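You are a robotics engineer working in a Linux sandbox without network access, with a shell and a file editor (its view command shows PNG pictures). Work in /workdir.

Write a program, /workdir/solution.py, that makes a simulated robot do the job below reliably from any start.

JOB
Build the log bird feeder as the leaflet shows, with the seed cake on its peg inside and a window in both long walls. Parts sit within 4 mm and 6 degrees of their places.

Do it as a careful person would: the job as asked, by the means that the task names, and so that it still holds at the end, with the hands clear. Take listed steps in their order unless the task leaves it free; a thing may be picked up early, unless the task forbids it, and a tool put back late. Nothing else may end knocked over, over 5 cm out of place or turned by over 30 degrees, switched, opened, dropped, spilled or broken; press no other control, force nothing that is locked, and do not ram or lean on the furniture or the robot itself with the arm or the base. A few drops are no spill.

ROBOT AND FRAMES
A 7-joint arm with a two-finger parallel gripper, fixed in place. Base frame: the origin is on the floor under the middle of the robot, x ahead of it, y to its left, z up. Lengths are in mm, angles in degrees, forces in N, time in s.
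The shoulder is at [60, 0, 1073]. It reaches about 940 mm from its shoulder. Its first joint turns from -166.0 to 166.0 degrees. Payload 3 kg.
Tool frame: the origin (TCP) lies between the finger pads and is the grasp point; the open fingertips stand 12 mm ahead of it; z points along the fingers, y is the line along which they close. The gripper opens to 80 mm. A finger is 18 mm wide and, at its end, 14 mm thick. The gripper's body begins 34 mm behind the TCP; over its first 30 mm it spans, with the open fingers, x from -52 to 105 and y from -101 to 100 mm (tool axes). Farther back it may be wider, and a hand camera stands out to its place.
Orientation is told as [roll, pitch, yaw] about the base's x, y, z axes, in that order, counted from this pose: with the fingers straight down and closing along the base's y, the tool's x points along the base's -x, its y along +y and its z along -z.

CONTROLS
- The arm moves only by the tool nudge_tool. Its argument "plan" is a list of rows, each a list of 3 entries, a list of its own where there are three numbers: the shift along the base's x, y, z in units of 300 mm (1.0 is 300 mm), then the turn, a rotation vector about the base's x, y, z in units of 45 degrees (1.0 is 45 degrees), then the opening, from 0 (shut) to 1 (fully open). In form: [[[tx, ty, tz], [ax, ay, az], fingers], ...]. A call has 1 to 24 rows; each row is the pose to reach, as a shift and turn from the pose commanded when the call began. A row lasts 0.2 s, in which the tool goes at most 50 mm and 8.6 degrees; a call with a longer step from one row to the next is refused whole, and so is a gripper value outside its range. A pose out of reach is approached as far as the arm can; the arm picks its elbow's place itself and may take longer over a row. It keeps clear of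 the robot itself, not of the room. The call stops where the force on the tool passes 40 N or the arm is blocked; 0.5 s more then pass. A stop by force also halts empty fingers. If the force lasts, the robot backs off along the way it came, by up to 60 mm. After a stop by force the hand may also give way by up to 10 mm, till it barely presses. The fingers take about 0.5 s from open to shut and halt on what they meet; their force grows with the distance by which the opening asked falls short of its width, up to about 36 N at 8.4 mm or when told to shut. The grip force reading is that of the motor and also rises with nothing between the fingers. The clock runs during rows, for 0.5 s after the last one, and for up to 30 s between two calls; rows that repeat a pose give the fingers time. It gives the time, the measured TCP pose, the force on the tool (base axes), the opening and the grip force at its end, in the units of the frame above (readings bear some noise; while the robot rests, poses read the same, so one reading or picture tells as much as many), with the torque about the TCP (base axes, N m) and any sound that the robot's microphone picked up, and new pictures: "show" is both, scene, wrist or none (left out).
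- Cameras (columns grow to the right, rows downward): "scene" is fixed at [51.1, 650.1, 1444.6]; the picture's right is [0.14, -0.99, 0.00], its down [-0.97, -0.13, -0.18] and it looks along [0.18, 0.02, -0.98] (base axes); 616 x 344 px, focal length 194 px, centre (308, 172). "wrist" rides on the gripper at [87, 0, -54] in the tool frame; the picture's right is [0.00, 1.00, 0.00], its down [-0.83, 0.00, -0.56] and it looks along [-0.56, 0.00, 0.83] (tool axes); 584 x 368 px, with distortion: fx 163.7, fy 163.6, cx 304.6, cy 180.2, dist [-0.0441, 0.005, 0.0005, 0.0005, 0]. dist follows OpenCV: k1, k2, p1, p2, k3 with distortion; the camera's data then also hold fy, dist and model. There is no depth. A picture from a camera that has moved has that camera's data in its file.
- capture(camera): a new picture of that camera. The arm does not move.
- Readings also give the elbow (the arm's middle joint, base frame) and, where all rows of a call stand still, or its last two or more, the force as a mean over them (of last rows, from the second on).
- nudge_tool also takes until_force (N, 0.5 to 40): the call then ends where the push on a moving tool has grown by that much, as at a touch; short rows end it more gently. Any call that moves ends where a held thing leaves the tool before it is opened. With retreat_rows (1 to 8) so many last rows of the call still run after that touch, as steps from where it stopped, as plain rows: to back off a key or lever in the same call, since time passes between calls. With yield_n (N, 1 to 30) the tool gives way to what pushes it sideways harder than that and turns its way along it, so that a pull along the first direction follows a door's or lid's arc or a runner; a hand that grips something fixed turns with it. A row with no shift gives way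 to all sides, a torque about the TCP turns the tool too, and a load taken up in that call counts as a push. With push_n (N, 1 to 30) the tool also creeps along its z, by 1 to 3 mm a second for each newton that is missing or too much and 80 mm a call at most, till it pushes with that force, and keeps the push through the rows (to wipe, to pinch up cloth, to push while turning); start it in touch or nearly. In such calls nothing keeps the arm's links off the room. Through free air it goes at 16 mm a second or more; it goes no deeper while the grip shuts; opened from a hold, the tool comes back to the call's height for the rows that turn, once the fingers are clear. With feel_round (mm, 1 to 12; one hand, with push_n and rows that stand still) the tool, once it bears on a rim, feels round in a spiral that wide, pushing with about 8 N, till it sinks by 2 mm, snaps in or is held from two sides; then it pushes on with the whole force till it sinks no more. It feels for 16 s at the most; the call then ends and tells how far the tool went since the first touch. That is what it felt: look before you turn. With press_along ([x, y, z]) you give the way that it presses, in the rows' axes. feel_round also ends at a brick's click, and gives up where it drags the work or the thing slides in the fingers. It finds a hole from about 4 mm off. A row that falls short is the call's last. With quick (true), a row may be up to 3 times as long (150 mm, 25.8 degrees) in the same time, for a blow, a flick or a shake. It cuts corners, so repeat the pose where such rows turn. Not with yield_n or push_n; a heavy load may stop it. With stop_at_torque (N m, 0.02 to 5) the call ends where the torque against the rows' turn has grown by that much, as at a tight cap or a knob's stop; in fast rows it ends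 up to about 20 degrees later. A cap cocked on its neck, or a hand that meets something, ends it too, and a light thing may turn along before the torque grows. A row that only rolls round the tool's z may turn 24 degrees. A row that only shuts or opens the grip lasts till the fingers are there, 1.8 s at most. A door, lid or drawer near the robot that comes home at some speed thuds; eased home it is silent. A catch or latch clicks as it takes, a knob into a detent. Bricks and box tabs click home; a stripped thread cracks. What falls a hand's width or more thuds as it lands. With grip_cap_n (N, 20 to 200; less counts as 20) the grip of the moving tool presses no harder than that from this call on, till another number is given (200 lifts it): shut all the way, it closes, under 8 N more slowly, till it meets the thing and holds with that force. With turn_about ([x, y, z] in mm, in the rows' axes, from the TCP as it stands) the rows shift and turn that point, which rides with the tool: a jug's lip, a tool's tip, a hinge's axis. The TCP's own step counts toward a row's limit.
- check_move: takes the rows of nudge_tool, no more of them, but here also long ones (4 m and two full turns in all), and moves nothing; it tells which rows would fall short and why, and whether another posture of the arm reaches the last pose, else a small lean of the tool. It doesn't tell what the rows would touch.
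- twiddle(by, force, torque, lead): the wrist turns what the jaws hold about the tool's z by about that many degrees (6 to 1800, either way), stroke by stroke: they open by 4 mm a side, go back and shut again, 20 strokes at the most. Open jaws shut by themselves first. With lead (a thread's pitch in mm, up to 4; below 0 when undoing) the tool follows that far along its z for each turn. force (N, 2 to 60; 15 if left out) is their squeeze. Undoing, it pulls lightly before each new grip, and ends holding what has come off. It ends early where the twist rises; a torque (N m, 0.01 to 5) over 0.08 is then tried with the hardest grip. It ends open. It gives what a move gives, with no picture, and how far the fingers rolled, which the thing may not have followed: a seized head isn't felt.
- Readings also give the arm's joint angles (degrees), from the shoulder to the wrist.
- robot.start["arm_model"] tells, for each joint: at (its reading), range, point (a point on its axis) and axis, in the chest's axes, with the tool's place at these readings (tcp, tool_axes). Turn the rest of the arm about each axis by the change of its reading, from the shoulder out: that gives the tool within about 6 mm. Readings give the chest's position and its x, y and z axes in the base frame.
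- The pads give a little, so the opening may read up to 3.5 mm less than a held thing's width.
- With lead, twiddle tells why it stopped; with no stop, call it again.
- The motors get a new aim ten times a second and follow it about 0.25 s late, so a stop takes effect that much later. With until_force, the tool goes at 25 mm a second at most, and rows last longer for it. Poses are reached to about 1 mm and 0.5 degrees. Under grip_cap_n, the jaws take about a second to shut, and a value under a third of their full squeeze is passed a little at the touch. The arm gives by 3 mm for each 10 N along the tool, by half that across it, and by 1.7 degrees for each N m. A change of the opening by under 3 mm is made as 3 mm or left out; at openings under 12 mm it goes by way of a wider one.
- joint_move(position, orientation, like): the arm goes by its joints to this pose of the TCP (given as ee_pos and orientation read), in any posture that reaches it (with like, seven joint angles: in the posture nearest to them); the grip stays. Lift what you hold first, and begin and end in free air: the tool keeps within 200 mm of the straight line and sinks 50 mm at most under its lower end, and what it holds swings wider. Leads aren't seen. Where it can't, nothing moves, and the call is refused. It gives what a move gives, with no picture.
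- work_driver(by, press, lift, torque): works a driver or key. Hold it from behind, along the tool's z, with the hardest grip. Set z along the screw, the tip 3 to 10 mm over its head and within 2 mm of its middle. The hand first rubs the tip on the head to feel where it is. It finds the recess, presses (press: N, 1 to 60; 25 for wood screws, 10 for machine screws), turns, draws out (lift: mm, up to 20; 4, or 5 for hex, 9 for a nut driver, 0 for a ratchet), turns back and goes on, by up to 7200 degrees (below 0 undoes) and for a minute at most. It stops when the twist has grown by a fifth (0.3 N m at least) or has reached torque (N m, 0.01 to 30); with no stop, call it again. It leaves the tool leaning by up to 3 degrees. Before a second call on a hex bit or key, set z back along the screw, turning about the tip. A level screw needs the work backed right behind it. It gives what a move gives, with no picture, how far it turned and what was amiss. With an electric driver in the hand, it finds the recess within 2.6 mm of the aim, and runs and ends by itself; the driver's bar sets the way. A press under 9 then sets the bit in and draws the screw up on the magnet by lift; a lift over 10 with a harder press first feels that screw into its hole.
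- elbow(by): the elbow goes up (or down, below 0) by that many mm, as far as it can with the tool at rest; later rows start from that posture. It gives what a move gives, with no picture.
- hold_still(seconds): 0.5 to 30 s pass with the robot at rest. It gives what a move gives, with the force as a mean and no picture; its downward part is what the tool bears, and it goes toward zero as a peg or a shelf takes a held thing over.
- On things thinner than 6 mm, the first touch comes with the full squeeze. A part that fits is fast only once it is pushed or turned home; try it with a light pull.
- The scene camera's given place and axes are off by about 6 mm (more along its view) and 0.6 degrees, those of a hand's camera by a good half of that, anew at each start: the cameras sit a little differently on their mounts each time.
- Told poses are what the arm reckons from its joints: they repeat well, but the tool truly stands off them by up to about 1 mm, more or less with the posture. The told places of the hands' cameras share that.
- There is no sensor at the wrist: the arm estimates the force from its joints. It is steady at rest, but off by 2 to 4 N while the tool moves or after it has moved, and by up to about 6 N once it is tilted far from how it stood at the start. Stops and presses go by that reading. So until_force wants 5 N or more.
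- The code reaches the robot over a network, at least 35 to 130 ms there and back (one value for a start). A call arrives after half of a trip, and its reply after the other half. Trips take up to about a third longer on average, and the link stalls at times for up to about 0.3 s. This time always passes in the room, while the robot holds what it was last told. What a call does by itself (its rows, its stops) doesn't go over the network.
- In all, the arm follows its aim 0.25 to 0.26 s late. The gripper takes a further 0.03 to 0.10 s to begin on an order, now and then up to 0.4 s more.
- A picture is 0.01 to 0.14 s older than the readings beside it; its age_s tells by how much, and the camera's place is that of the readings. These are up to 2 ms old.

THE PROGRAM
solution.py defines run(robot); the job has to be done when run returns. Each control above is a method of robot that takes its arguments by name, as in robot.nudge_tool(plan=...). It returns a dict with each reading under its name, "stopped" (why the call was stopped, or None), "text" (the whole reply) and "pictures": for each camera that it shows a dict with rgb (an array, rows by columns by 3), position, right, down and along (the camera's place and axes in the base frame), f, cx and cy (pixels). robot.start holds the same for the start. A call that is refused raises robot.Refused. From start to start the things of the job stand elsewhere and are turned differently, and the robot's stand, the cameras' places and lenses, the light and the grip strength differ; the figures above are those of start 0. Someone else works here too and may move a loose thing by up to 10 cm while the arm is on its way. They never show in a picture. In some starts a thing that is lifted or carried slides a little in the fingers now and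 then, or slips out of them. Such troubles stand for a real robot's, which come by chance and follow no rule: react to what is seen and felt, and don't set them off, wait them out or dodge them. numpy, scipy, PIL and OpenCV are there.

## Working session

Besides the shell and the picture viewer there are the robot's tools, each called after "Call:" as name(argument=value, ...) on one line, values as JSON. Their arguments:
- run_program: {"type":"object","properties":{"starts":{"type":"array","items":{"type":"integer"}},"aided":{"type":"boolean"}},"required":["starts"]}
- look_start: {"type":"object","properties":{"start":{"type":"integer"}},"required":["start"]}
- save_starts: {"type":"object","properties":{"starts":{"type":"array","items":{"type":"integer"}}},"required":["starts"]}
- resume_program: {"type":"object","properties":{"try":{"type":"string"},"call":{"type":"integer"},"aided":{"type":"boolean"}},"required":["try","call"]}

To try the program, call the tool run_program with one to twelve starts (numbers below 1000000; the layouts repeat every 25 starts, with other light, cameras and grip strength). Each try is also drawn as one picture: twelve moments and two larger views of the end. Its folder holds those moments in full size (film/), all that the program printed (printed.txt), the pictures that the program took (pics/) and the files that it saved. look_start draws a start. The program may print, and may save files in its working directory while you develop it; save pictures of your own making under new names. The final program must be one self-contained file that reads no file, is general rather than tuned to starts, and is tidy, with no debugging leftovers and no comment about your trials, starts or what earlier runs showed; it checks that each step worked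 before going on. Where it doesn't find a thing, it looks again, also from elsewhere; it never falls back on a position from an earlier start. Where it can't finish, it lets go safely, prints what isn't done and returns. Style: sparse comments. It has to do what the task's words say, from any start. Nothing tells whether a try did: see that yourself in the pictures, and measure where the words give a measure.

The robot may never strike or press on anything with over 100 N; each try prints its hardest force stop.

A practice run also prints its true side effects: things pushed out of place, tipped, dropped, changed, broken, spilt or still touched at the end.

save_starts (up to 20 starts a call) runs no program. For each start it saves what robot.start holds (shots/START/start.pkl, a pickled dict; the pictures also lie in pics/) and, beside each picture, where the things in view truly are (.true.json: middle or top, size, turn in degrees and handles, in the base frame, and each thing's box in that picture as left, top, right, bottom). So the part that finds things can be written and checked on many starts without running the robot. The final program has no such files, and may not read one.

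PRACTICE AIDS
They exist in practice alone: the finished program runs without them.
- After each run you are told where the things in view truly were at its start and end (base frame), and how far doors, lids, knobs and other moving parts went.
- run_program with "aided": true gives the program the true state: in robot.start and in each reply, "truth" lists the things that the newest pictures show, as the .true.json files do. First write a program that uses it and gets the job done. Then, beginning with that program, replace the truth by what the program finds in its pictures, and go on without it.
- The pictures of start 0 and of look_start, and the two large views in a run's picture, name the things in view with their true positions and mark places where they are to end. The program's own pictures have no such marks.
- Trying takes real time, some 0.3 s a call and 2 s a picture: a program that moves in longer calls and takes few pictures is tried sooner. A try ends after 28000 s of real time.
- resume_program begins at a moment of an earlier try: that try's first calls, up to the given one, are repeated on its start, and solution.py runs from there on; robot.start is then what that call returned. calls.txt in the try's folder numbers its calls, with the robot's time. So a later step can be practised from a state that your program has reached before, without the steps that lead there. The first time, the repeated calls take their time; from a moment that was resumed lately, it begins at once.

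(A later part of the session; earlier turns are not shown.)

```bash
cd /workdir; cat src/c_plan.py
```

```text
# ---------------------------------------------------------------- the leaflet's steps

def roof_slot(side, raised=0):
    """A roof half on its pegs; with its eave raised by some degrees it rests on its upper edge."""
    return turn(Z, side) @ shift(45 + raised / 8, 0, 113.6 + 0.73 * raised) @ turn(Z, -90) @ turn(X, raised - SLOPE) @ shift(0, 14.6, -3.25)


def across(height):
    return [shift(x, 0, height) @ turn(Z, 90) for x in (58, -58)]


def lengthwise(height):
    return [shift(0, y, height) for y in (44, -44)]


# Each step has a kind, its places on the floor and the step that it rests on.
STEPS = [("cake", [shift(0, 0, 15)], None), ("short log", across(16.2), None), ("notch-up log", lengthwise(28.5), 1),
         ("short log", across(40.7), 2), ("notch-down log", lengthwise(53), 3), ("short log", across(65.2), 4),
         ("perch", [shift(0, -88, 15)], None), ("gable", lengthwise(77.5), 5), ("ridge", [shift(0, 0, 106) @ turn(Z, 90)], 7),
         ("roof half", [roof_slot(0), roof_slot(180)], 7)]

# How wide each kind is in the fingers, how far from its middle it rests, how deep its seat is, and how high it may read when home.
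Build = namedtuple("Build", "width span depth play")
BUILD = {"cake": Build(49.6, 0, 20, 1), "short log": Build(18, 44, 6, 1), "notch-up log": Build(18, 58, 6, 1),
         "notch-down log": Build(18, 58, 6, 1), "perch": Build(9.6, 40, 12, 1.4), "gable": Build(18, 58, 6, 0.2),
         "ridge": Build(13.6, 44, 21, 1.3), "roof half": Build(11.3, 44, 22, 1)}
Rest = namedtuple("Rest", "regrasps pose release")
STOCK = Counter(piece(kind) for kind, slots, _ in STEPS for _ in slots)

# The peg or post by which a part is turned up from its side: where and at what angle it is pinched, and its width.
PIVOTS = {"gable": ((46.5, 7, 54.6), 70, 6), "perch": ((40, 10, 10.2), 65, 15.8)}


@functools.cache
def rests(kind):
    """The ways that a part can lie: the regrasps to get it upright, its pose, and a pose from which it settles into that."""
    ways = [(0, 0, 0, 0)]
    if piece(kind) in ("short log", "window log", "ridge"):
        rolls = (90, -90, 180) if kind == "ridge" else (90, -90, 180, 45, -45, 135, -135)
        ways += [(1, 0, 90, 0), (1, 0, -90, 0)] + [(2, roll, 0, 0) for roll in rolls]
    elif kind in PIVOTS:
        ways += [(0, 0, 0, 15), (0, 0, 0, -15), (1, 90, 0, 0), (1, -90, 0, 0)]
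    elif kind == "cake":
        ways += [(0, 0, 0, d * lean) for lean in (20, 35, 45) for d in (1, -1)] + [(1, 90, 0, 0)]
    return [Rest(regrasps, resting(kind, roll, pitch), resting(kind, roll + lean, pitch)) for regrasps, roll, pitch, lean in ways]


def best_rest(kind, tool, opening):
    """The way nearest to upright in which the part can be put down from this hold; long parts are stood on end on the way."""
    for rest in rests(kind):
        if (rest.release @ tool)[2, 2] < -UPRIGHT:
            lowest = apply(rest.release @ tool, hand_points(opening))[:, 2].min()
            if lowest > -3:
                return rest._replace(release=moved(rest.release, max(1 - lowest, 0) * Z))
    return Rest(3, None, None)


def variants(kind):
    """The ways to bring a part into its slot, as poses in the slot's frame with their costs."""
    if kind == "roof half":
        return [(inv(roof_slot(0)) @ roof_slot(0, raised), raised / 2) for raised in (0, 6, 12)]
    return [(turn(Z, angle), 0) for angle in range(0, 360, 15 if kind == "cake" else 180)]


# ---------------------------------------------------------------- planning

SHOULDER = np.array([60, 0, 1073])
UPPER_ARM, FOREARM = 326.6, 392.8
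DOWN = turn(Y, 180)
FINGER = Shape((0, finger_solids(0)[:2])).skin
BODY = Shape((0, [box((-32, 32), (-102, 102), (-100, -34)) + [plane((d * 12, 0, 10), (d * 22, 0, -34)) for d in (1, -1)],
                  box((-53, 0), (-40, 40), (-100, -46)), box((0, 80), (-16, 16), (-100, -46)),
                  box((68, 116), (-18, 18), (-95, -42))]), spacing=6).skin
WRIST = Shape((0, [cone(0, 0, (-260, -100), 60, sides=8)]), spacing=30).skin
SET_ASIDE = 15.0
UPRIGHT = 0.55  # the least downward share of the fingers' direction
Grasp = namedtuple("Grasp", "cost part tool roll width opening slide", defaults=[None] * 5)


@functools.lru_cache(64)
def hand_points(opening):
    finger = FINGER + opening / 2 * Y
    return np.vstack([BODY[BODY[:, 2] > -90], WRIST, finger, finger * (1, -1, 1)]).astype(np.float32)


def twist(poses):
    """The hand's yaw against the line from the shoulder, in the range that the wrist turns through."""
    return wrap(heading(-poses[..., :2, 0].T) - heading((poses[..., :3, 3] - SHOULDER).T) - 45) + 45


def strain(poses):
    """How awkward each tool pose is for the arm; infinite where it is out of reach."""
    axis = poses[:, :3, 2]
    back = SHOULDER - (poses[:, :3, 3] - 207 * axis)
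    along, outward = (back * axis).sum(1), -back[:, :2] / norm(back[:, :2])[:, None]
    stretch, wrung = np.hypot(along, norm(back - along[:, None] * axis) - 88), abs(twist(poses) - 45)
    forearm = 77.8 - np.degrees(np.arctan2(back[:, 2], norm(back[:, :2]) - 88)) - corner(FOREARM, stretch, UPPER_ARM)
    folded = np.degrees(np.arctan2((axis[:, :2] * outward).sum(1), -axis[:, 2])) - forearm
    cost = np.maximum(abs(stretch - 460) - 220, 0) / 10 + np.maximum(wrung - 100, 0) / 25 + np.maximum(folded, 0) / 4
    return np.where((stretch > 190) & (stretch < 710) & (wrung < 157) & (folded < 48) & (axis[:, 2] < -UPRIGHT), cost, np.inf)


class Relief:
    """The heights of everything on the table around a spot."""

    def __init__(self, clouds, table, centre, extent=300, cell=1.0):
        self.low, self.cell, self.widened = np.float32(centre[:2] - extent), cell, {}
        self.heights = np.full((int(2 * extent / cell),) * 2, table, np.float32)
        points = np.vstack(clouds)
        points = points[(abs(points[:, :2] - centre[:2]) < extent - cell).all(1)]
        np.maximum.at(self.heights, self.index(points), np.float32(points[:, 2]))

    def index(self, points):
        cells = np.clip((points[..., :2] - self.low) / self.cell, 0, len(self.heights) - 1).astype(np.int32)
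        return cells[..., 0], cells[..., 1]

    def room(self, poses, points, margin):
        """How far the points, carried by each pose, stay above the things widened by the margin."""
        if margin not in self.widened:
            x, y = np.meshgrid(*[np.arange(-(margin // self.cell), margin // self.cell + 1) * self.cell] * 2)
            self.widened[margin] = cv2.dilate(self.heights, np.uint8(np.hypot(x, y) <= margin))
        poses = np.float32(poses)
        world = np.float32(points) @ poses[:, :3, :3].transpose(0, 2, 1) + poses[:, None, :3, 3]
        return (world[..., 2] - self.widened[margin][self.index(world)]).min(1)

    def crowding(self, poses, opening, least=1.5):
        """A cost for how near the hand comes to things; infinite where it would touch."""
        cost, points = strain(poses), hand_points(opening)
        for margin, price in ((least, np.inf), (3, 3), (6, 1)):
            open_ = np.nonzero(np.isfinite(cost))[0]
            cost[open_[self.room(poses[open_], points, margin) < margin - 0.1]] += price
        return cost


def bearing(shape, tool, width):
    """The share of the pads that bears on a part."""
    pads = list(itertools.product(np.linspace(-7.5, 7.5, 6), (width / 2 - 1, 1 - width / 2), np.linspace(-4.5, 10.5, 6)))
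    return (shape.distance(apply(tool, pads)) < 0).mean()


def pinches(kind, rest):
    """Tool poses from above, across the part as it lies, with their costs and the part's width there."""
    shape = SHAPES[kind]
    top, steps = apply(rest, shape.corners)[:, 2].max(), (shape.high[0] - 5) // 9
    if kind == "cake":
        rest = turn(Z, 90) @ rest  # on its rim, too, it is taken across its width
    for pitch in (0, 10, -10, 20, -20, 30, -30, 45, -45):
        lowest = 12 * np.cos(np.radians(pitch)) + 9 * np.sin(np.radians(abs(pitch))) + (9.2 if kind == "roof half" else 1.6)
        spots = itertools.product(np.arange(-steps, steps + 1) * 9, np.arange(lowest, top + 9, 3))
        for x, z in [(0, top / 2 + rise) for rise in (5.25, 8.25, 11.25, 14.25)] if kind == "cake" else spots:
            pose = inv(rest) @ shift(x, 0, z) @ turn(Y, pitch) @ DOWN
            skin = apply(inv(pose), shape.skin)
            between = skin[(abs(skin[:, 0]) < 9) & (abs(skin[:, 2] - 3) < 9), 1]
            if len(between) and np.ptp(between) < 60:
                pose, width = pose @ shift(y=(between.min() + between.max()) / 2), round(np.ptp(between), 1)
                touching = bearing(shape, pose, width)
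                if touching > 0.24:
                    cost = 4 * (1 - touching) + 25 * max(0.38 - touching, 0) + (x / 35) ** 2 + (pitch / 14) ** 2
                    cost += 2 * (z - top / 2 - 5.25) * (kind == "cake")
                    flips = [pose @ turn(Z, flip) @ inv(pose) for flip in (0, 180)]
                    spins = [spin for spin, _ in variants(kind)] if kind == "cake" and rest[2, 2] > 0.9 else flips
                    yield from ((cost, spin @ pose, width) for spin in spins)
    if kind in PIVOTS and abs(rest[2, 1]) > 0.9:
        ((x, y, z), angle, width), side = PIVOTS[kind], np.sign(rest[2, 1])
        yield from ((5, shift(d * x, side * y, z) @ turn(Z, 90 * side) @ turn(Y, angle) @ DOWN, width) for d in (1, -1))


@functools.cache
def grips(kind):
    """Costs, tool poses in the part's frame, rolls against its faces, widths, openings, and the put-downs before it can be built in."""
    options = []
    for rest in [way.pose for way in rests(kind) if way.pose[2, 0] ** 2 < 0.5 and np.allclose(way.pose, way.release)]:
        itself = Relief([apply(rest, SHAPES[kind].skin)], 0, np.zeros(3), 250)
        for cost, pose, width in pinches(kind, rest):
            steady = pose[2, 2] < -0.93 and abs(pose[0, 3]) <= 0.66 * BUILD[kind].span + 0.1 and abs(width - BUILD[kind].width) < 1
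            detours = 0 if steady else 1 + best_rest(kind, pose, round(width + 4)).regrasps
            cost += max(10 - itself.room(rest @ pose[None], BODY, 2)[0], 0) / 2
            for roll in (0, 8, -8, 15, -15, 22, -22) if rest[2, 2] > 0.9 and kind != "cake" else [0]:
                tool, least = pose @ turn(X, roll), round(width + 6 + 0.6 * abs(roll))
                for opening, margin, price in [(least, 0, abs(roll) / 2)] if roll else [(least, 1.5, 0), (least + 6, 1.5, 0), (least, 0, 5)]:
                    if detours < 4 and itself.room(rest @ tool[None], hand_points(opening), margin)[0] > 0.3:
                        options.append((cost + price, tool, roll, width, opening, max(detours, abs(roll) > 15)))
                        break
    return [np.array(column) for column in zip(*sorted(options, key=lambda o: o[0] + SET_ASIDE * o[5] ** 2))]


@functools.cache
def pushing_hands():
    """Poses of the shut hand, upright and tilted, with the fingertips just over the origin or over a board lying there."""
    hands = [turn(Z, towards) @ turn(Y, tilt) @ turn(Z, yaw) @ DOWN
             for tilt in (0, 20, 40) for towards in range(0, 360, 30 if tilt else 360) for yaw in range(0, 360, 30)]
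    tips = np.array(list(itertools.product((-9, 9), (-14.5, 14.5), [12])))
    return np.array([moved(hand, (lift - apply(hand, tips)[:, 2].min()) * Z - 12 * hand[:3, 2] * (1, 1, 0)) for hand in hands for lift in (2, 9)])


def pushed(part, spot, slide):
    """Roughly how a lying part moves when a spot of it is pushed along."""
    gyration, lever = 0.55 * part.shape.high[0], np.cross(spot - part.middle, slide)[2] / norm(slide)
    step = slide / (1 + (lever / gyration) ** 2)
    return shift(*part.middle + step) @ turn(Z, np.degrees(norm(step) * lever / gyration ** 2)) @ shift(*-part.middle)


class Scene:
    """What is known of the table: the house so far (its floor first), the loose parts and what else is in the way."""

    def __init__(self, table, floor, fixtures, ground):
        self.table, self.house, self.fixtures, self.ground = table, [floor], fixtures, ground
        self.loose, self.failed = [], []

    @property
    def floor(self):
        return self.house[0]

    def relief(self, parts, centre, **size):
        return Relief([p.skin for p in parts + self.fixtures] + [self.ground.clutter], self.table, centre, **size)

    def others(self, part):
        return [p for p in self.house + self.loose if p is not part]

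    def planned(self, first, last):
        return [Part(kind, self.floor.pose @ slot) for kind, slots, _ in STEPS[first:last] for slot in slots]

    def open_slots(self, step):
        return [slot for slot in STEPS[step][1] if not any(p.step == step and norm(p.slot[:3, 3] - slot[:3, 3]) < 1 for p in self.house)]

    def supports(self, step):
        return [p for p in self.house[1:] if p.step == STEPS[step][2]]

    def outermost(self):
        top = max((p.step for p in self.house[1:] if p.kind != "perch"), default=None)
        return [p for p in self.house[1:] if p.step == top or p.kind == "perch"]

    def doubt(self, poses):
        """A cost for tool poses like those that the hand has failed at."""
        alike = [(norm(poses[:, :3, 3] - pose[:3, 3]) < 20) & ((poses[:, :3, :3] * pose[:3, :3]).sum((1, 2)) > 2.992) for pose in self.failed]
        return 6.0 * np.sum(alike, axis=0) ** 2

    def seat_costs(self, site, kind, slots, tools, margin):
        """The cost of building with each grasp, by slot and variant."""
        cost = lambda poses: site.crowding(poses, BUILD[kind].width + 3, margin) + self.doubt(poses)
        return np.array([[price + cost(self.floor.pose @ slot @ variant @ tools) for variant, price in variants(kind)] for slot in slots])

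    def grasp(self, part, obstacles, slots=()):
        """The best grasp of the part; it costs dearly if the part has to be put down on its way into a slot."""
        costs, poses, rolls, widths, openings, detours = grips(part.kind)
        around, itself = self.relief(obstacles, part.middle), Relief([part.skin], self.table, part.middle, 200)
        site = self.relief(obstacles, self.floor.middle) if slots else None
        costs = costs + SET_ASIDE * detours ** 2 + 1e3 * np.isinf(strain(part.pose @ poses)) + self.doubt(part.pose @ poses)
        order = np.argsort(costs, kind="stable")
        best = Grasp(np.inf, part)
        for chunk in np.array_split(order, len(order) // 60 + 1):
            if costs[chunk[0]] >= min(best.cost, 1e3):
                break
            for opening, roll in set(zip(openings[chunk], rolls[chunk])):
                chosen = chunk[(openings[chunk] == opening) & (rolls[chunk] == roll)]
                chosen = chosen[itself.room(part.pose @ poses[chosen], hand_points(opening), 0) > 0]
                total = costs[chosen] + around.crowding(part.pose @ poses[chosen], opening)
                if site:
                    fit_for = np.nonzero((detours[chosen] == 0) & (total < best.cost))[0]
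                    holds = poses[chosen[fit_for]] @ turn(X, -roll)
                    total[fit_for] += self.seat_costs(site, part.kind, slots, holds, 1).min((0, 1)).clip(max=SET_ASIDE)
                if len(total) and total.min() < best.cost:
                    best = Grasp(total.min(), part, poses[chosen[total.argmin()]], roll, widths[chosen[total.argmin()]], opening)
        for wider in (8, 8) if best.tool is not None else ():
            if min(relief.room(part.pose @ best.tool[None], hand_points(best.opening + wider), 3)[0] for relief in (around, itself)) > 1:
                best = best._replace(opening=best.opening + wider)
        return best

    def seat_for(self, part, held, slots):
        """The slot and the variant that suit this hold; None if there is no such."""
        tool = inv(held)
        if abs(tool[0, 3]) > 0.66 * BUILD[part.kind].span + 8 or tool[2, 2] > -0.88 or abs(tool[2, 1]) > 0.1:
            return None
        costs = self.seat_costs(self.relief(self.others(part), self.floor.middle), part.kind, slots, tool[None], 0)[..., 0]
        slot, variant = np.unravel_index(costs.argmin(), costs.shape)
        return (slots[slot], variants(part.kind)[variant][0]) if costs.min() < SET_ASIDE else None

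    def next_grasp(self, part, slots=(), avoid=()):
        """A grasp of the part or, if it is hemmed in, of a loose part that has to go first."""
        direct = self.grasp(part, self.others(part), slots)
        if direct.tool is not None or len(avoid) > 1:
            return direct
        neighbours = [p for p in part.near(self.loose) if p not in avoid]
        groups = [[p] for p in neighbours] + [list(pair) for pair in itertools.combinations(neighbours, 2)]
        if np.isfinite(self.grasp(part, self.house).cost):
            for group in sorted(groups, key=lambda g: sum(norm(p.middle - part.middle) for p in g))[:12]:
                if np.isfinite(self.grasp(part, [p for p in self.others(part) if p not in group]).cost):
                    first = self.next_grasp(group[0], (), avoid + (part,))
                    if first.tool is not None:
                        return first._replace(cost=first.cost + 2 * SET_ASIDE)
        return direct

    def push(self, part):
        """Where to set the shut fingers beside a part that can't be grasped, and the slide that takes it to where it can."""
        others, best, half = self.others(part), Grasp(np.inf, part), part.shape.high[0]
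        around, itself = self.relief(others, part.middle), Relief([part.skin], self.table, part.middle, 200)
        centre = shift(*part.middle[:2], self.table) @ turn(Z, heading(part.pose[:, 0]))
        lying = centre @ resting(part.kind) if part.propped else part.pose
        for angle, x in [(0, 0), (180, 0), *itertools.product((90, -90, 60, 120, -60, -120), half * np.array([0, 0.5, -0.5, 0.85, -0.85]))]:
            way, hands = (centre @ turn(Z, angle))[:3, 0], centre @ shift(x) @ pushing_hands()
            poses = np.array([shift(*-back * way) @ hands for back in range(int(half) + 30, -20, -4)])
            first_touch = np.argmin([itself.room(row, hand_points(0)[::4], 3) > 0 for row in poses], axis=0)
            starts = poses[first_touch - 1, np.arange(len(hands))][first_touch > 0]
            starts = starts[itself.room(starts, hand_points(0), 2) > 0]
            costs = around.crowding(starts, 0) + self.doubt(starts) + 20 * (1 + starts[:, 2, 2]) + abs(x) / 20 + 4 * (angle % 90 > 0)
            starts, costs = starts[np.argsort(costs)[:40]], np.sort(costs)[:40]
            for length in range(30, 61 if x else 181, 30):
                motion = pushed(part, apply(centre, x * X), length * way)
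                costs = np.maximum(costs, around.crowding(shift(*length * way) @ starts, 0))
                if (costs.min(initial=np.inf) >= best.cost or around.room(motion[None], part.skin[::20] + 3 * Z, 0)[0] < 0
                        or not self.ground.holds(apply(motion, part.middle + 20 * np.array([X, -X, Y, -Y])))):
                    break
                total = costs.min() + length / 15 + self.grasp(Part(part.kind, motion @ lying), others).cost
                if total < best.cost:
                    best = Grasp(total, part, inv(part.pose) @ starts[costs.argmin()], opening=0, slide=length * way)
        return best

    def cramped(self, first):
        """Whether the hand has no room at a slot of this step or a later one, even with the loose parts gone."""
        for step, (kind, slots, _) in enumerate(STEPS[first:], first):
            _, tools, rolls, _, _, detours = grips(kind)
            site = self.relief([self.floor] + self.planned(0, step), self.floor.middle)
            if self.seat_costs(site, kind, slots, tools[(detours == 0) & (rolls == 0)][:300], 1).min((1, 2)).max() > 10:
                return True
        return False

    def handle(self):
        """The best grasp of a sill or a wall's part, to draw the house along by."""
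        sills = [Part("notch-down log", self.floor.pose @ place) for place in lengthwise(4)]
        walls = [p for p in self.house[1:] if p.kind.endswith(("log", "gable"))]
        return min((self.grasp(p, self.others(p)) for p in sills + walls), key=lambda grasp: grasp.cost)

    def endangered(self, step, spared):
        """A loose part that the hand could hardly get at once this step is built."""
        coming = self.planned(step, step + 1)
        for part in self.floor.near(self.loose, 60):
            if part is not spared:
                later = [p for p in part.near(self.loose) if turn_of(p.kind, step) >= turn_of(part.kind, step) and p is not spared]
                if self.grasp(part, self.house + coming + later).cost > self.grasp(part, self.house + later).cost + 8:
                    return part
        return None

    def way_in(self, part, tool, opening):
        """A low shift that takes a held part in from the table's edge, if possible to where there is bare mat around it."""
        steps, outline = grid((-150, -150), (151, 151), 0, 30).reshape(-1, 3), part.skin[::8]
        ways = np.array([[shift(*share * step) for step in steps] for share in np.linspace(0, 1, 8)])
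        relief = self.relief(self.others(part), part.middle, extent=500, cell=4.0)
        points = np.vstack([apply(tool, hand_points(opening)[::4]), outline])
        lifts = np.max([20 - relief.room(poses, points, 16) for poses in ways], axis=0).clip(0)
        costs = self.ground.exposure(part.middle + steps) + 1.5 * lifts + norm(steps) / 6 - relief.room(ways[-1], outline, 48) / 2
        best = np.argmin(costs + strain(ways[-1] @ tool))
        return steps[best] + lifts[best] * Z

    def free_spot(self, part, held, opening, step):
        """A Rest on the bare mat, as upright as the hold allows, where the part can be picked up well when its turn comes."""
        centre, rest = self.floor.middle, best_rest(part.kind, inv(held), opening)
        if rest.pose is None:
            return None
        now = self.relief(self.others(part), centre, extent=800, cell=4.0)
        later = self.relief(self.others(part) + self.planned(step, turn_of(part.kind, step, last=True) + 1), centre, extent=800, cell=4.0)
        points = self.ground.mosaic.points[::2, ::2][self.ground.mat[::2, ::2]]
        points = points[abs(norm(points[:, :2] - SHOULDER[:2]) - 560) < 200]
        places = np.tile([turn(Z, yaw) for yaw in range(0, 360, 15)], (len(points), 1, 1))
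        places[:, :3, 3] = np.repeat(points, 24, axis=0)
        tool, hand = rest.release @ inv(held), part.pose @ inv(held)
        costs = norm(places[:, :2, 3] - part.pose[:2, 3]) / 60 + abs(twist(places @ tool) - twist(hand)) / 90
        costs += strain(places @ tool) + self.doubt(places @ tool) + np.maximum(300 - norm(places[:, :2, 3] - centre[:2]), 0) / 30
        costs += self.ground.exposure(places[:, :2, 3]) / 25
        outline = apply(rest.pose, part.shape.skin[::len(part.shape.skin) // 60]) * (1, 1, 0) + Z
        _, tools, _, _, openings, detours = grips(part.kind)
        tools = rest.pose @ tools
        usual = np.nonzero((detours <= rest.regrasps) & (tools[:, 2, 2] < -UPRIGHT))[0]
        itself = Relief([apply(rest.pose, part.shape.skin)], 0, np.zeros(3), 250)
        usual = list(itertools.islice((k for k in usual if itself.room(tools[None, k], hand_points(openings[k]), 0)[0] > 0.3), 4))
        for margin in (32, 24, 12):
            for chunk in np.array_split(places[np.argsort(costs)[:np.isfinite(costs).sum()]], 200):
                chunk = chunk[self.ground.holds(outline @ chunk[:, :3, :3].transpose(0, 2, 1) + chunk[:, None, :3, 3])]
                chunk = chunk[later.room(chunk, outline, margin) > 0]
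                chunk = chunk[now.room(chunk @ tool, hand_points(opening + 4), 8) > 0]
                easy = [(strain(chunk @ tools[k]) < 2) & (later.room(chunk @ tools[k], hand_points(openings[k] + 4), 12) > 1.4) for k in usual]
                for place in chunk[np.any(easy, axis=0)]:
                    return rest._replace(pose=place @ rest.pose, release=place @ rest.release)
        return None


def turn_of(kind, step, last=False):
    """The next step, or the last, that takes a part of this kind."""
    return ([k for k in range(step, len(STEPS)) if STEPS[k][0] == kind] or [step])[-last]
```

```bash
cd /workdir; sed -n 1,330p src/b_vision.py
```

```text
# ---------------------------------------------------------------- pictures

CAMERA = np.array([86.6, 0, -53.7])
PADS = np.array([(4.4, 45.5, 1.6), (4.4, -45.5, 1.6)])
TONES = np.array([[0.267, 0.267, 0.267], [1, 0, -1], [1, -1, 0]], np.float32)


def finger_solids(width, pad=0.0):
    solids = []
    for d in (1, -1):
        inner = width / 2 - pad
        outer = width / 2 + pad
        solids.append(box((-9 - pad, 9 + pad), (d * inner, d * (outer + 14.5)), (-6.5 - pad, 12 + pad)))
        solids.append(box((-10 - pad, 10 + pad), (d * (inner + 4), d * (outer + 26.5)), (-36, -5))
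                      + [plane((0, d * 18, 11), (0, d * (outer + 15.5), -6))])
    return solids


class Blocker(Shape):
    """A shape that only ever stands in the way."""

    def __init__(self, solids, low, high):
        self.solids, self.low, self.high = [np.array(s, float) for s in solids], np.array(low), np.array(high)


class View:
    """A picture of the hand camera; `mount` holds the shared correction of the camera's place."""

    def __init__(self, picture, tool, width, mount):
        self.lens, self.mount = {k: v for k, v in picture.items() if k != "rgb"}, mount
        axes = np.array([picture[k] for k in ("right", "down", "along")]).T
        self.told = shift(*picture["position"])
        self.told[:3, :3] = Rotation.from_matrix(axes).as_matrix()
        self.tool = moved(tool, self.told[:3, 3] - apply(tool, CAMERA))
        self.image = cv2.GaussianBlur(picture["rgb"].astype(np.int16) * 64, (0, 0), 0.6)
        self.hand = Blocker(finger_solids(width, 1.5) + [box((-24, 24), (-110, 110), (-100, -33))],
                            (-25, -110, -100), (25, 110, 15))

    @property
    def pose(self):
        return self.told @ self.mount

    @property
    def eye(self):
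        return self.pose[:3, 3]

    def project(self, points):
        p = self.lens
        local = apply(inv(self.pose), points)
        depth = np.maximum(local[..., 2], 1e-3)
        x, y = np.clip(local[..., 0] / depth, -3, 3), np.clip(local[..., 1] / depth, -3, 3)
        k1, k2, p1, p2, k3 = p.get("dist", np.zeros(5))
        r2 = x * x + y * y
        scale = 1 + r2 * (k1 + r2 * (k2 + r2 * k3))
        return np.stack([(x * scale + 2 * p1 * x * y + p2 * (r2 + 2 * x * x)) * p["f"] + p["cx"],
                         (y * scale + p1 * (r2 + 2 * y * y) + 2 * p2 * x * y) * p.get("fy", p["f"]) + p["cy"]], -1)

    def framed(self, pixels, border=5):
        rows, columns = self.image.shape[:2]
        x, y = pixels[..., 0], pixels[..., 1]
        return (x > border) & (y > border) & (x < columns - 1 - border) & (y < rows - 1 - border)

    def sees(self, points, bodies=()):
        """Which points lie in the picture, hidden neither by the hand nor by the bodies."""
        seen = np.nonzero(self.framed(self.project(points)))[0]
        for shape, pose in [(self.hand, self.tool)] + [(b.shape, b.pose) for b in bodies]:
            back = inv(pose)
            seen = seen[~shape.hides(apply(back, points[seen]), apply(back, self.eye))]
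        return seen

    def colours(self, pixels, how=cv2.INTER_LINEAR):
        return cv2.remap(self.image, pixels.astype(np.float32), None, how) / np.float32(64)

    def overlook(self, points):
        """The colours at a grid of points, and how steeply they are seen; 0 where they aren't."""
        pixels, rays = self.project(points), self.eye - points
        fingertips = self.project(apply(self.tool, (11, 0, 14)))[1] - 4
        steepness = rays[..., 2] / np.sqrt(np.einsum("...a,...a", rays, rays))
        return self.colours(pixels), np.float32(steepness * (self.framed(pixels, 2) & (pixels[..., 1] < fingertips)))

    def edge_strength(self, pixels, normals, reach):
        """The picture's gradient across each edge point, in half pixels out to `reach`."""
        steps = np.arange(-np.ceil(reach) - 1, np.ceil(reach) + 1.1, 0.5)
        line = pixels[:, None] + steps[:, None] * normals[:, None]
        side = 0.8 * normals[:, None, ::-1] * (1, -1)
        profile = sum(self.colours(line + d * side, cv2.INTER_CUBIC) for d in (1, -1)) @ TONES.T / 2
        return steps[1:-1], norm(profile[:, 2:] - profile[:, :-2])

    def find_edges(self, pixels, normals, reach):
        steps, strength = self.edge_strength(pixels, normals, reach)
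        inner = strength[:, 1:-1]
        peaks = np.where((inner >= strength[:, :-2]) & (inner > strength[:, 2:]), inner, 0)
        best = (np.sqrt(peaks) * np.exp(-(steps[1:-1] / reach) ** 2)).argmax(1)
        rows = np.arange(len(best))
        a, b, c = (strength[rows, best + k] for k in range(3))
        return steps[best + 1] + 0.5 * np.clip(0.5 * (a - c) / np.minimum(a - 2 * b + c, -1e-6), -1, 1), peaks[rows, best]


class Part:
    def __init__(self, kind, pose, propped=False):
        self.kind, self.pose, self.propped = kind, pose, propped
        self.score, self.doubtful = 0.0, False
        self.step = self.slot = None

    @property
    def shape(self):
        return SHAPES[self.kind]

    @property
    def middle(self):
        return apply(self.pose, self.shape.middle)

    @property
    def skin(self):
        return apply(self.pose, self.shape.skin)

    @property
    def standing(self):
        return abs(self.pose[2, 0]) > 0.9

    def near(self, others, margin=60):
        return [o for o in others if o is not self and norm(o.middle - self.middle) < o.shape.radius + self.shape.radius + margin]


def visible_edges(part, view, others):
    shape = part.shape
    towards = apply(inv(part.pose), view.eye) - shape.points
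    outline = ((shape.left * towards).sum(1) > 0) != ((shape.right * towards).sum(1) > 0)
    chosen = np.nonzero(outline | ~shape.rounded)[0]
    return chosen[view.sees(apply(part.pose, shape.points[chosen]), [part] + part.near(others))]


def edge_geometry(part, view, chosen):
    """Edge points, their pixels and normals in the picture, and pixels moved per mm along each base axis."""
    points = apply(part.pose, part.shape.points[chosen])
    pixels = view.project(points)
    rates = (view.project(points[:, None] + 0.05 * np.eye(3)) - pixels[:, None]) / 0.05
    along = np.einsum("na,nab->nb", part.shape.along[chosen] @ part.pose[:3, :3].T, rates)
    normals = along[:, ::-1] * (-1, 1) / (norm(along)[:, None] + 1e-9)
    return points, pixels, normals, np.einsum("nab,nb->na", rates, normals)


def edge_terms(part, view, chosen, reach):
    points, pixels, normals, rates = edge_geometry(part, view, chosen)
    error, strength = view.find_edges(pixels, normals, reach)
    weight = np.minimum(strength / 14, 1) ** 2 * np.maximum(1 - (error / reach) ** 2, 0) ** 2 / (1 + (error / (0.35 * reach)) ** 2)
    return points, rates, error, weight


def twist_rates(points, rates, centre):
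    return np.hstack([rates, np.radians(np.cross(points - centre, rates))])


FLAT, PROPPED = np.array([20, 20, 1e-3, 1e-3, 1e-3, 20]), np.array([20, 20, 4, 4, 4, 20])


def fit(parts, views, others=(), reaches=(4, 3, 2, 1.5), slack=FLAT, axes=np.eye(3)):
    """Moves the parts as one onto their edges in the pictures; `slack` is their freedom along and about `axes`."""
    basis = np.kron(np.eye(2), axes)
    stiffness = basis @ np.diag(1 / np.asarray(slack, float) ** 2) @ basis.T
    total = np.zeros(6)
    for i, reach in enumerate(reaches):
        if i == 0 or reach >= 3 and len(parts) == 1 or i == len(reaches) - 2:
            seen = [(part, view, visible_edges(part, view, [*parts, *others])) for part in parts for view in views]
        lhs, rhs, middle = stiffness.copy(), -stiffness @ total, parts[0].middle
        for part, view, chosen in seen:
            if len(chosen):
                points, rates, error, weight = edge_terms(part, view, chosen, reach)
                jacobian = twist_rates(points, rates, middle)
                lhs += jacobian.T @ (jacobian * weight[:, None])
                rhs += jacobian.T @ (weight * error)
        step = np.linalg.solve(lhs, rhs)
        total += step
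        for part in parts:
            part.pose = shift(*middle + step[:3]) @ turn(step[3:]) @ shift(*-middle) @ part.pose


def locate_camera(views):
    """A first guess of the camera's place on its mount, from where the dark pads of the open fingers show."""
    view, spots = views[0], []
    pads, brightest = apply(view.tool, PADS), np.max([v.image[..., 1] for v in views], axis=0)
    for x, y in view.project(pads).astype(int):
        window = brightest[y - 40:y + 40, x - 50:x + 50]
        _, _, stats, centres = cv2.connectedComponentsWithStats(np.uint8(window < 0.7 * window.min() + 0.3 * np.median(window)))
        spots.append(centres[1 + stats[1:, cv2.CC_STAT_AREA].argmax()] + (x - 50, y - 40))

    def misfit(place):
        view.mount[:3, 3] = place
        return (view.project(pads) - spots).ravel()

    misfit(least_squares(misfit, np.zeros(3)).x)


def calibrate(parts, views, table, reaches, stiffness=0.3):
    """Fits the camera's mount, the table's height and the parts lying on it together; returns that height."""
    mount, place = views[0].mount, shift(*views[0].mount[:3, 3])
    prior = np.repeat([stiffness, 20 + 10 * stiffness], 3)
    for i, reach in enumerate(reaches):
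        if i % 2 == 0:
            seen = [(k, view, visible_edges(part, view, parts)) for k, part in enumerate(parts) for view in views
                    if norm(part.middle - view.eye) < 2.2 * (view.eye[2] - table)]
        size = 7 + 3 * len(parts)
        lhs, rhs = np.eye(size) * 0.01, np.zeros(size)
        lhs[:6, :6] += np.diag(prior)
        rhs[:6] -= prior * np.concatenate(gap(place, mount))
        for k, view, chosen in seen:
            if len(chosen):
                points, rates, error, weight = edge_terms(parts[k], view, chosen, reach)
                camera = -twist_rates(points, rates, view.eye) @ np.kron(np.eye(2), view.pose[:3, :3])
                jacobian = np.hstack([camera, twist_rates(points, rates, parts[k].middle)[:, [2, 0, 1, 5]]])
                index = np.r_[:7, 7 + 3 * k:10 + 3 * k]
                lhs[np.ix_(index, index)] += jacobian.T @ (jacobian * weight[:, None])
                rhs[index] += jacobian.T @ (weight * error)
        step = np.linalg.solve(lhs, rhs)
        mount[:] = mount @ shift(*step[:3]) @ turn(step[3:6])
        table += step[6]
        for part, (dx, dy, yaw) in zip(parts, step[7:].reshape(-1, 3)):
            middle = part.middle
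            part.pose = shift(*middle + (dx, dy, step[6])) @ turn(Z, yaw) @ shift(*-middle) @ part.pose
    return table


# ---------------------------------------------------------------- finding parts

# Hue and its tolerance, then the ranges of saturation and of brightness, all relative to the table's mat.
HUES = {PALE: (57, 9, (0.33, 1.2), (-0.5, 1)), BOARD: (56, 9, (0.36, 1.2), (-0.6, 0.6)), RUST: (42, 9, (0.42, 1.6), (-1.6, 0.35)),
        DARK: (42, 20, (0.15, 0.5), (-1.5, -0.1)), SEED: (66, 10, (0.22, 0.8), (-0.3, 1)), RED: (4, 18, (0.5, 3), (-2.5, 0)),
        GREEN: (130, 35, (0.25, 2), (-2, 0.2)), MAT: (0, 1e4, (-1, 0.03), (-1, 1)), PAPER: (50, 25, (0.14, 0.3), (0, 1))}
CELL = 3.0
SHADE = 0.8
HOUSE, FOUND, SURE = 0.2, 0.3, 0.55  # the least evidence for the house, for a part, and for a part beyond doubt


def tint(rgb, mat):
    logs = np.log(np.maximum(rgb, 4) / mat).astype(np.float32)
    red, blue = logs[..., 0] - logs[..., 1], logs[..., 2] - logs[..., 1]
    return np.degrees(np.arctan2(-blue, red)), np.hypot(red, blue), logs[..., 1]


def likeness(tints, hue, shade=0.0):
    angle, saturation, brightness = tints
    centre, spread, (dull, vivid), (dim, bright) = HUES[hue]
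    outside = (np.maximum(np.maximum(dull - saturation, saturation - vivid), 0) / 0.07) ** 2
    outside += (np.maximum(np.maximum(dim - shade - brightness, brightness - bright), 0) / 0.2) ** 2
    return np.exp(-outside - (wrap(angle - centre) / spread) ** 4 / 2)


def resting(kind, roll=0, pitch=0):
    """The part's pose when it lies at the origin, rolled about its length or stood on end."""
    pose = turn(Y, pitch) @ turn(X, roll)
    corners = apply(pose, SHAPES[kind].corners)
    middle = apply(pose, SHAPES[kind].middle)
    return shift(-middle[0], -middle[1], -corners[:, 2].min()) @ pose


def grid(low, high, height, cell):
    x, y = np.meshgrid(*(np.arange(a, b, cell) for a, b in zip(low, high)))
    return np.dstack([x, y, np.full(x.shape, height)])


class Mosaic:
    """The table from above, put together from the views that look at each spot most steeply."""

    def __init__(self, views, low, high, height, cell=CELL):
        self.low, self.cell, self.points = np.array(low, float), cell, grid(low, high, height, cell)
        self.rgb, self.steepness = np.zeros(self.points.shape, np.float32), np.zeros(self.points.shape[:2], np.float32)
        total = self.steepness + np.float32(1e-20)
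        for view in views:
            rows, columns = self.cells(view.eye + np.outer((-1.7, 1.7), X + Y) * (view.eye[2] - height))
            window = np.s_[rows[0]:rows[1] + 1, columns[0]:columns[1] + 1]
            rgb, steepness = view.overlook(self.points[window])
            weight = steepness ** 14
            self.rgb[window] += rgb * weight[..., None]
            total[window] += weight
            self.steepness[window] = np.maximum(self.steepness[window], steepness)
        self.rgb /= total[..., None]

    def covered(self, parts, margin):
        """The cells within `margin` of the parts' outlines."""
        mask = np.zeros(self.rgb.shape[:2], np.uint8)
        for part in parts:
            corners = (apply(part.pose, part.shape.corners)[:, :2] - self.low) / self.cell
            cv2.fillConvexPoly(mask, cv2.convexHull(np.round(corners * 16).astype(np.int32)), 1, shift=4)
        return cv2.distanceTransform(1 - mask, cv2.DIST_L2, 5) <= margin / self.cell

    def cells(self, points):
        index = np.round((np.asarray(points)[..., :2] - self.low) / self.cell).astype(int)
        return np.clip(index[..., 1], 0, len(self.rgb) - 1), np.clip(index[..., 0], 0, self.rgb.shape[1] - 1)


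def footprint_kernels(shape, pose):
    """For each colour of the part's top, a kernel that rewards it inside and punishes it around."""
    half = int(shape.radius / CELL) + 5
    top = np.full((2 * half + 1,) * 2, -1)
    spots = apply(pose, shape.spots)
    upward = np.nonzero(shape.normals @ pose[2, :3] > 0.3)[0]
    for k in upward[np.argsort(spots[upward, 2])]:
        column, row = np.round(spots[k, :2] / CELL).astype(int) + half
        top[row - 1:row + 2, column - 1:column + 2] = shape.hues[k]
    outline = cv2.convexHull(np.round((apply(pose, shape.corners)[:, :2] / CELL + half) * 16).astype(np.int32))
    body = cv2.fillConvexPoly(np.zeros(top.shape, np.uint8), outline, 1, shift=4)
    ring = (cv2.dilate(body, np.ones((7, 7))) - cv2.dilate(body, np.ones((3, 3)))).astype(np.float32)
    ring[:, ~body.any(0)] *= body.sum(1).max() / body.sum(0).max() / 2 + 0.5
    kernels = {hue: ((top == hue) & (body > 0)).astype(np.float32) for hue in set(top[body > 0]) - {-1}}
    kernels = {hue: k for hue, k in kernels.items() if k.sum() > 0.08 * body.sum()}
    main = max(kernels, key=lambda hue: kernels[hue].sum())
    kernels = {hue: k / k.sum() / len(kernels) for hue, k in kernels.items()}
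    kernels[main] -= 0.7 * ring / ring.sum()
    return kernels


def best_matches(mosaic, maps, kernels, yaws, count, apart, least=0.3):
    best, best_yaw = np.full(mosaic.rgb.shape[:2], -1, np.float32), np.zeros(mosaic.rgb.shape[:2])
    for yaw in yaws:
        score = 0
        for hue, kernel in kernels.items():
            spin = cv2.getRotationMatrix2D((len(kernel) // 2,) * 2, -float(yaw), 1)
            score = score + cv2.filter2D(maps[hue], -1, cv2.warpAffine(kernel, spin, kernel.shape), borderType=cv2.BORDER_CONSTANT)
        best_yaw[score > best] = yaw
        best = np.maximum(best, score)
    for _ in range(count):
        cell = np.unravel_index(best.argmax(), best.shape)
        if best[cell] < least:
            return
        yield mosaic.points[cell][:2], best_yaw[cell]
        offset = (mosaic.points - mosaic.points[cell]) @ turn(Z, best_yaw[cell])[:3, :3]
        best[(abs(offset[..., 0]) < apart[0]) & (abs(offset[..., 1]) < apart[1])] = -1
```

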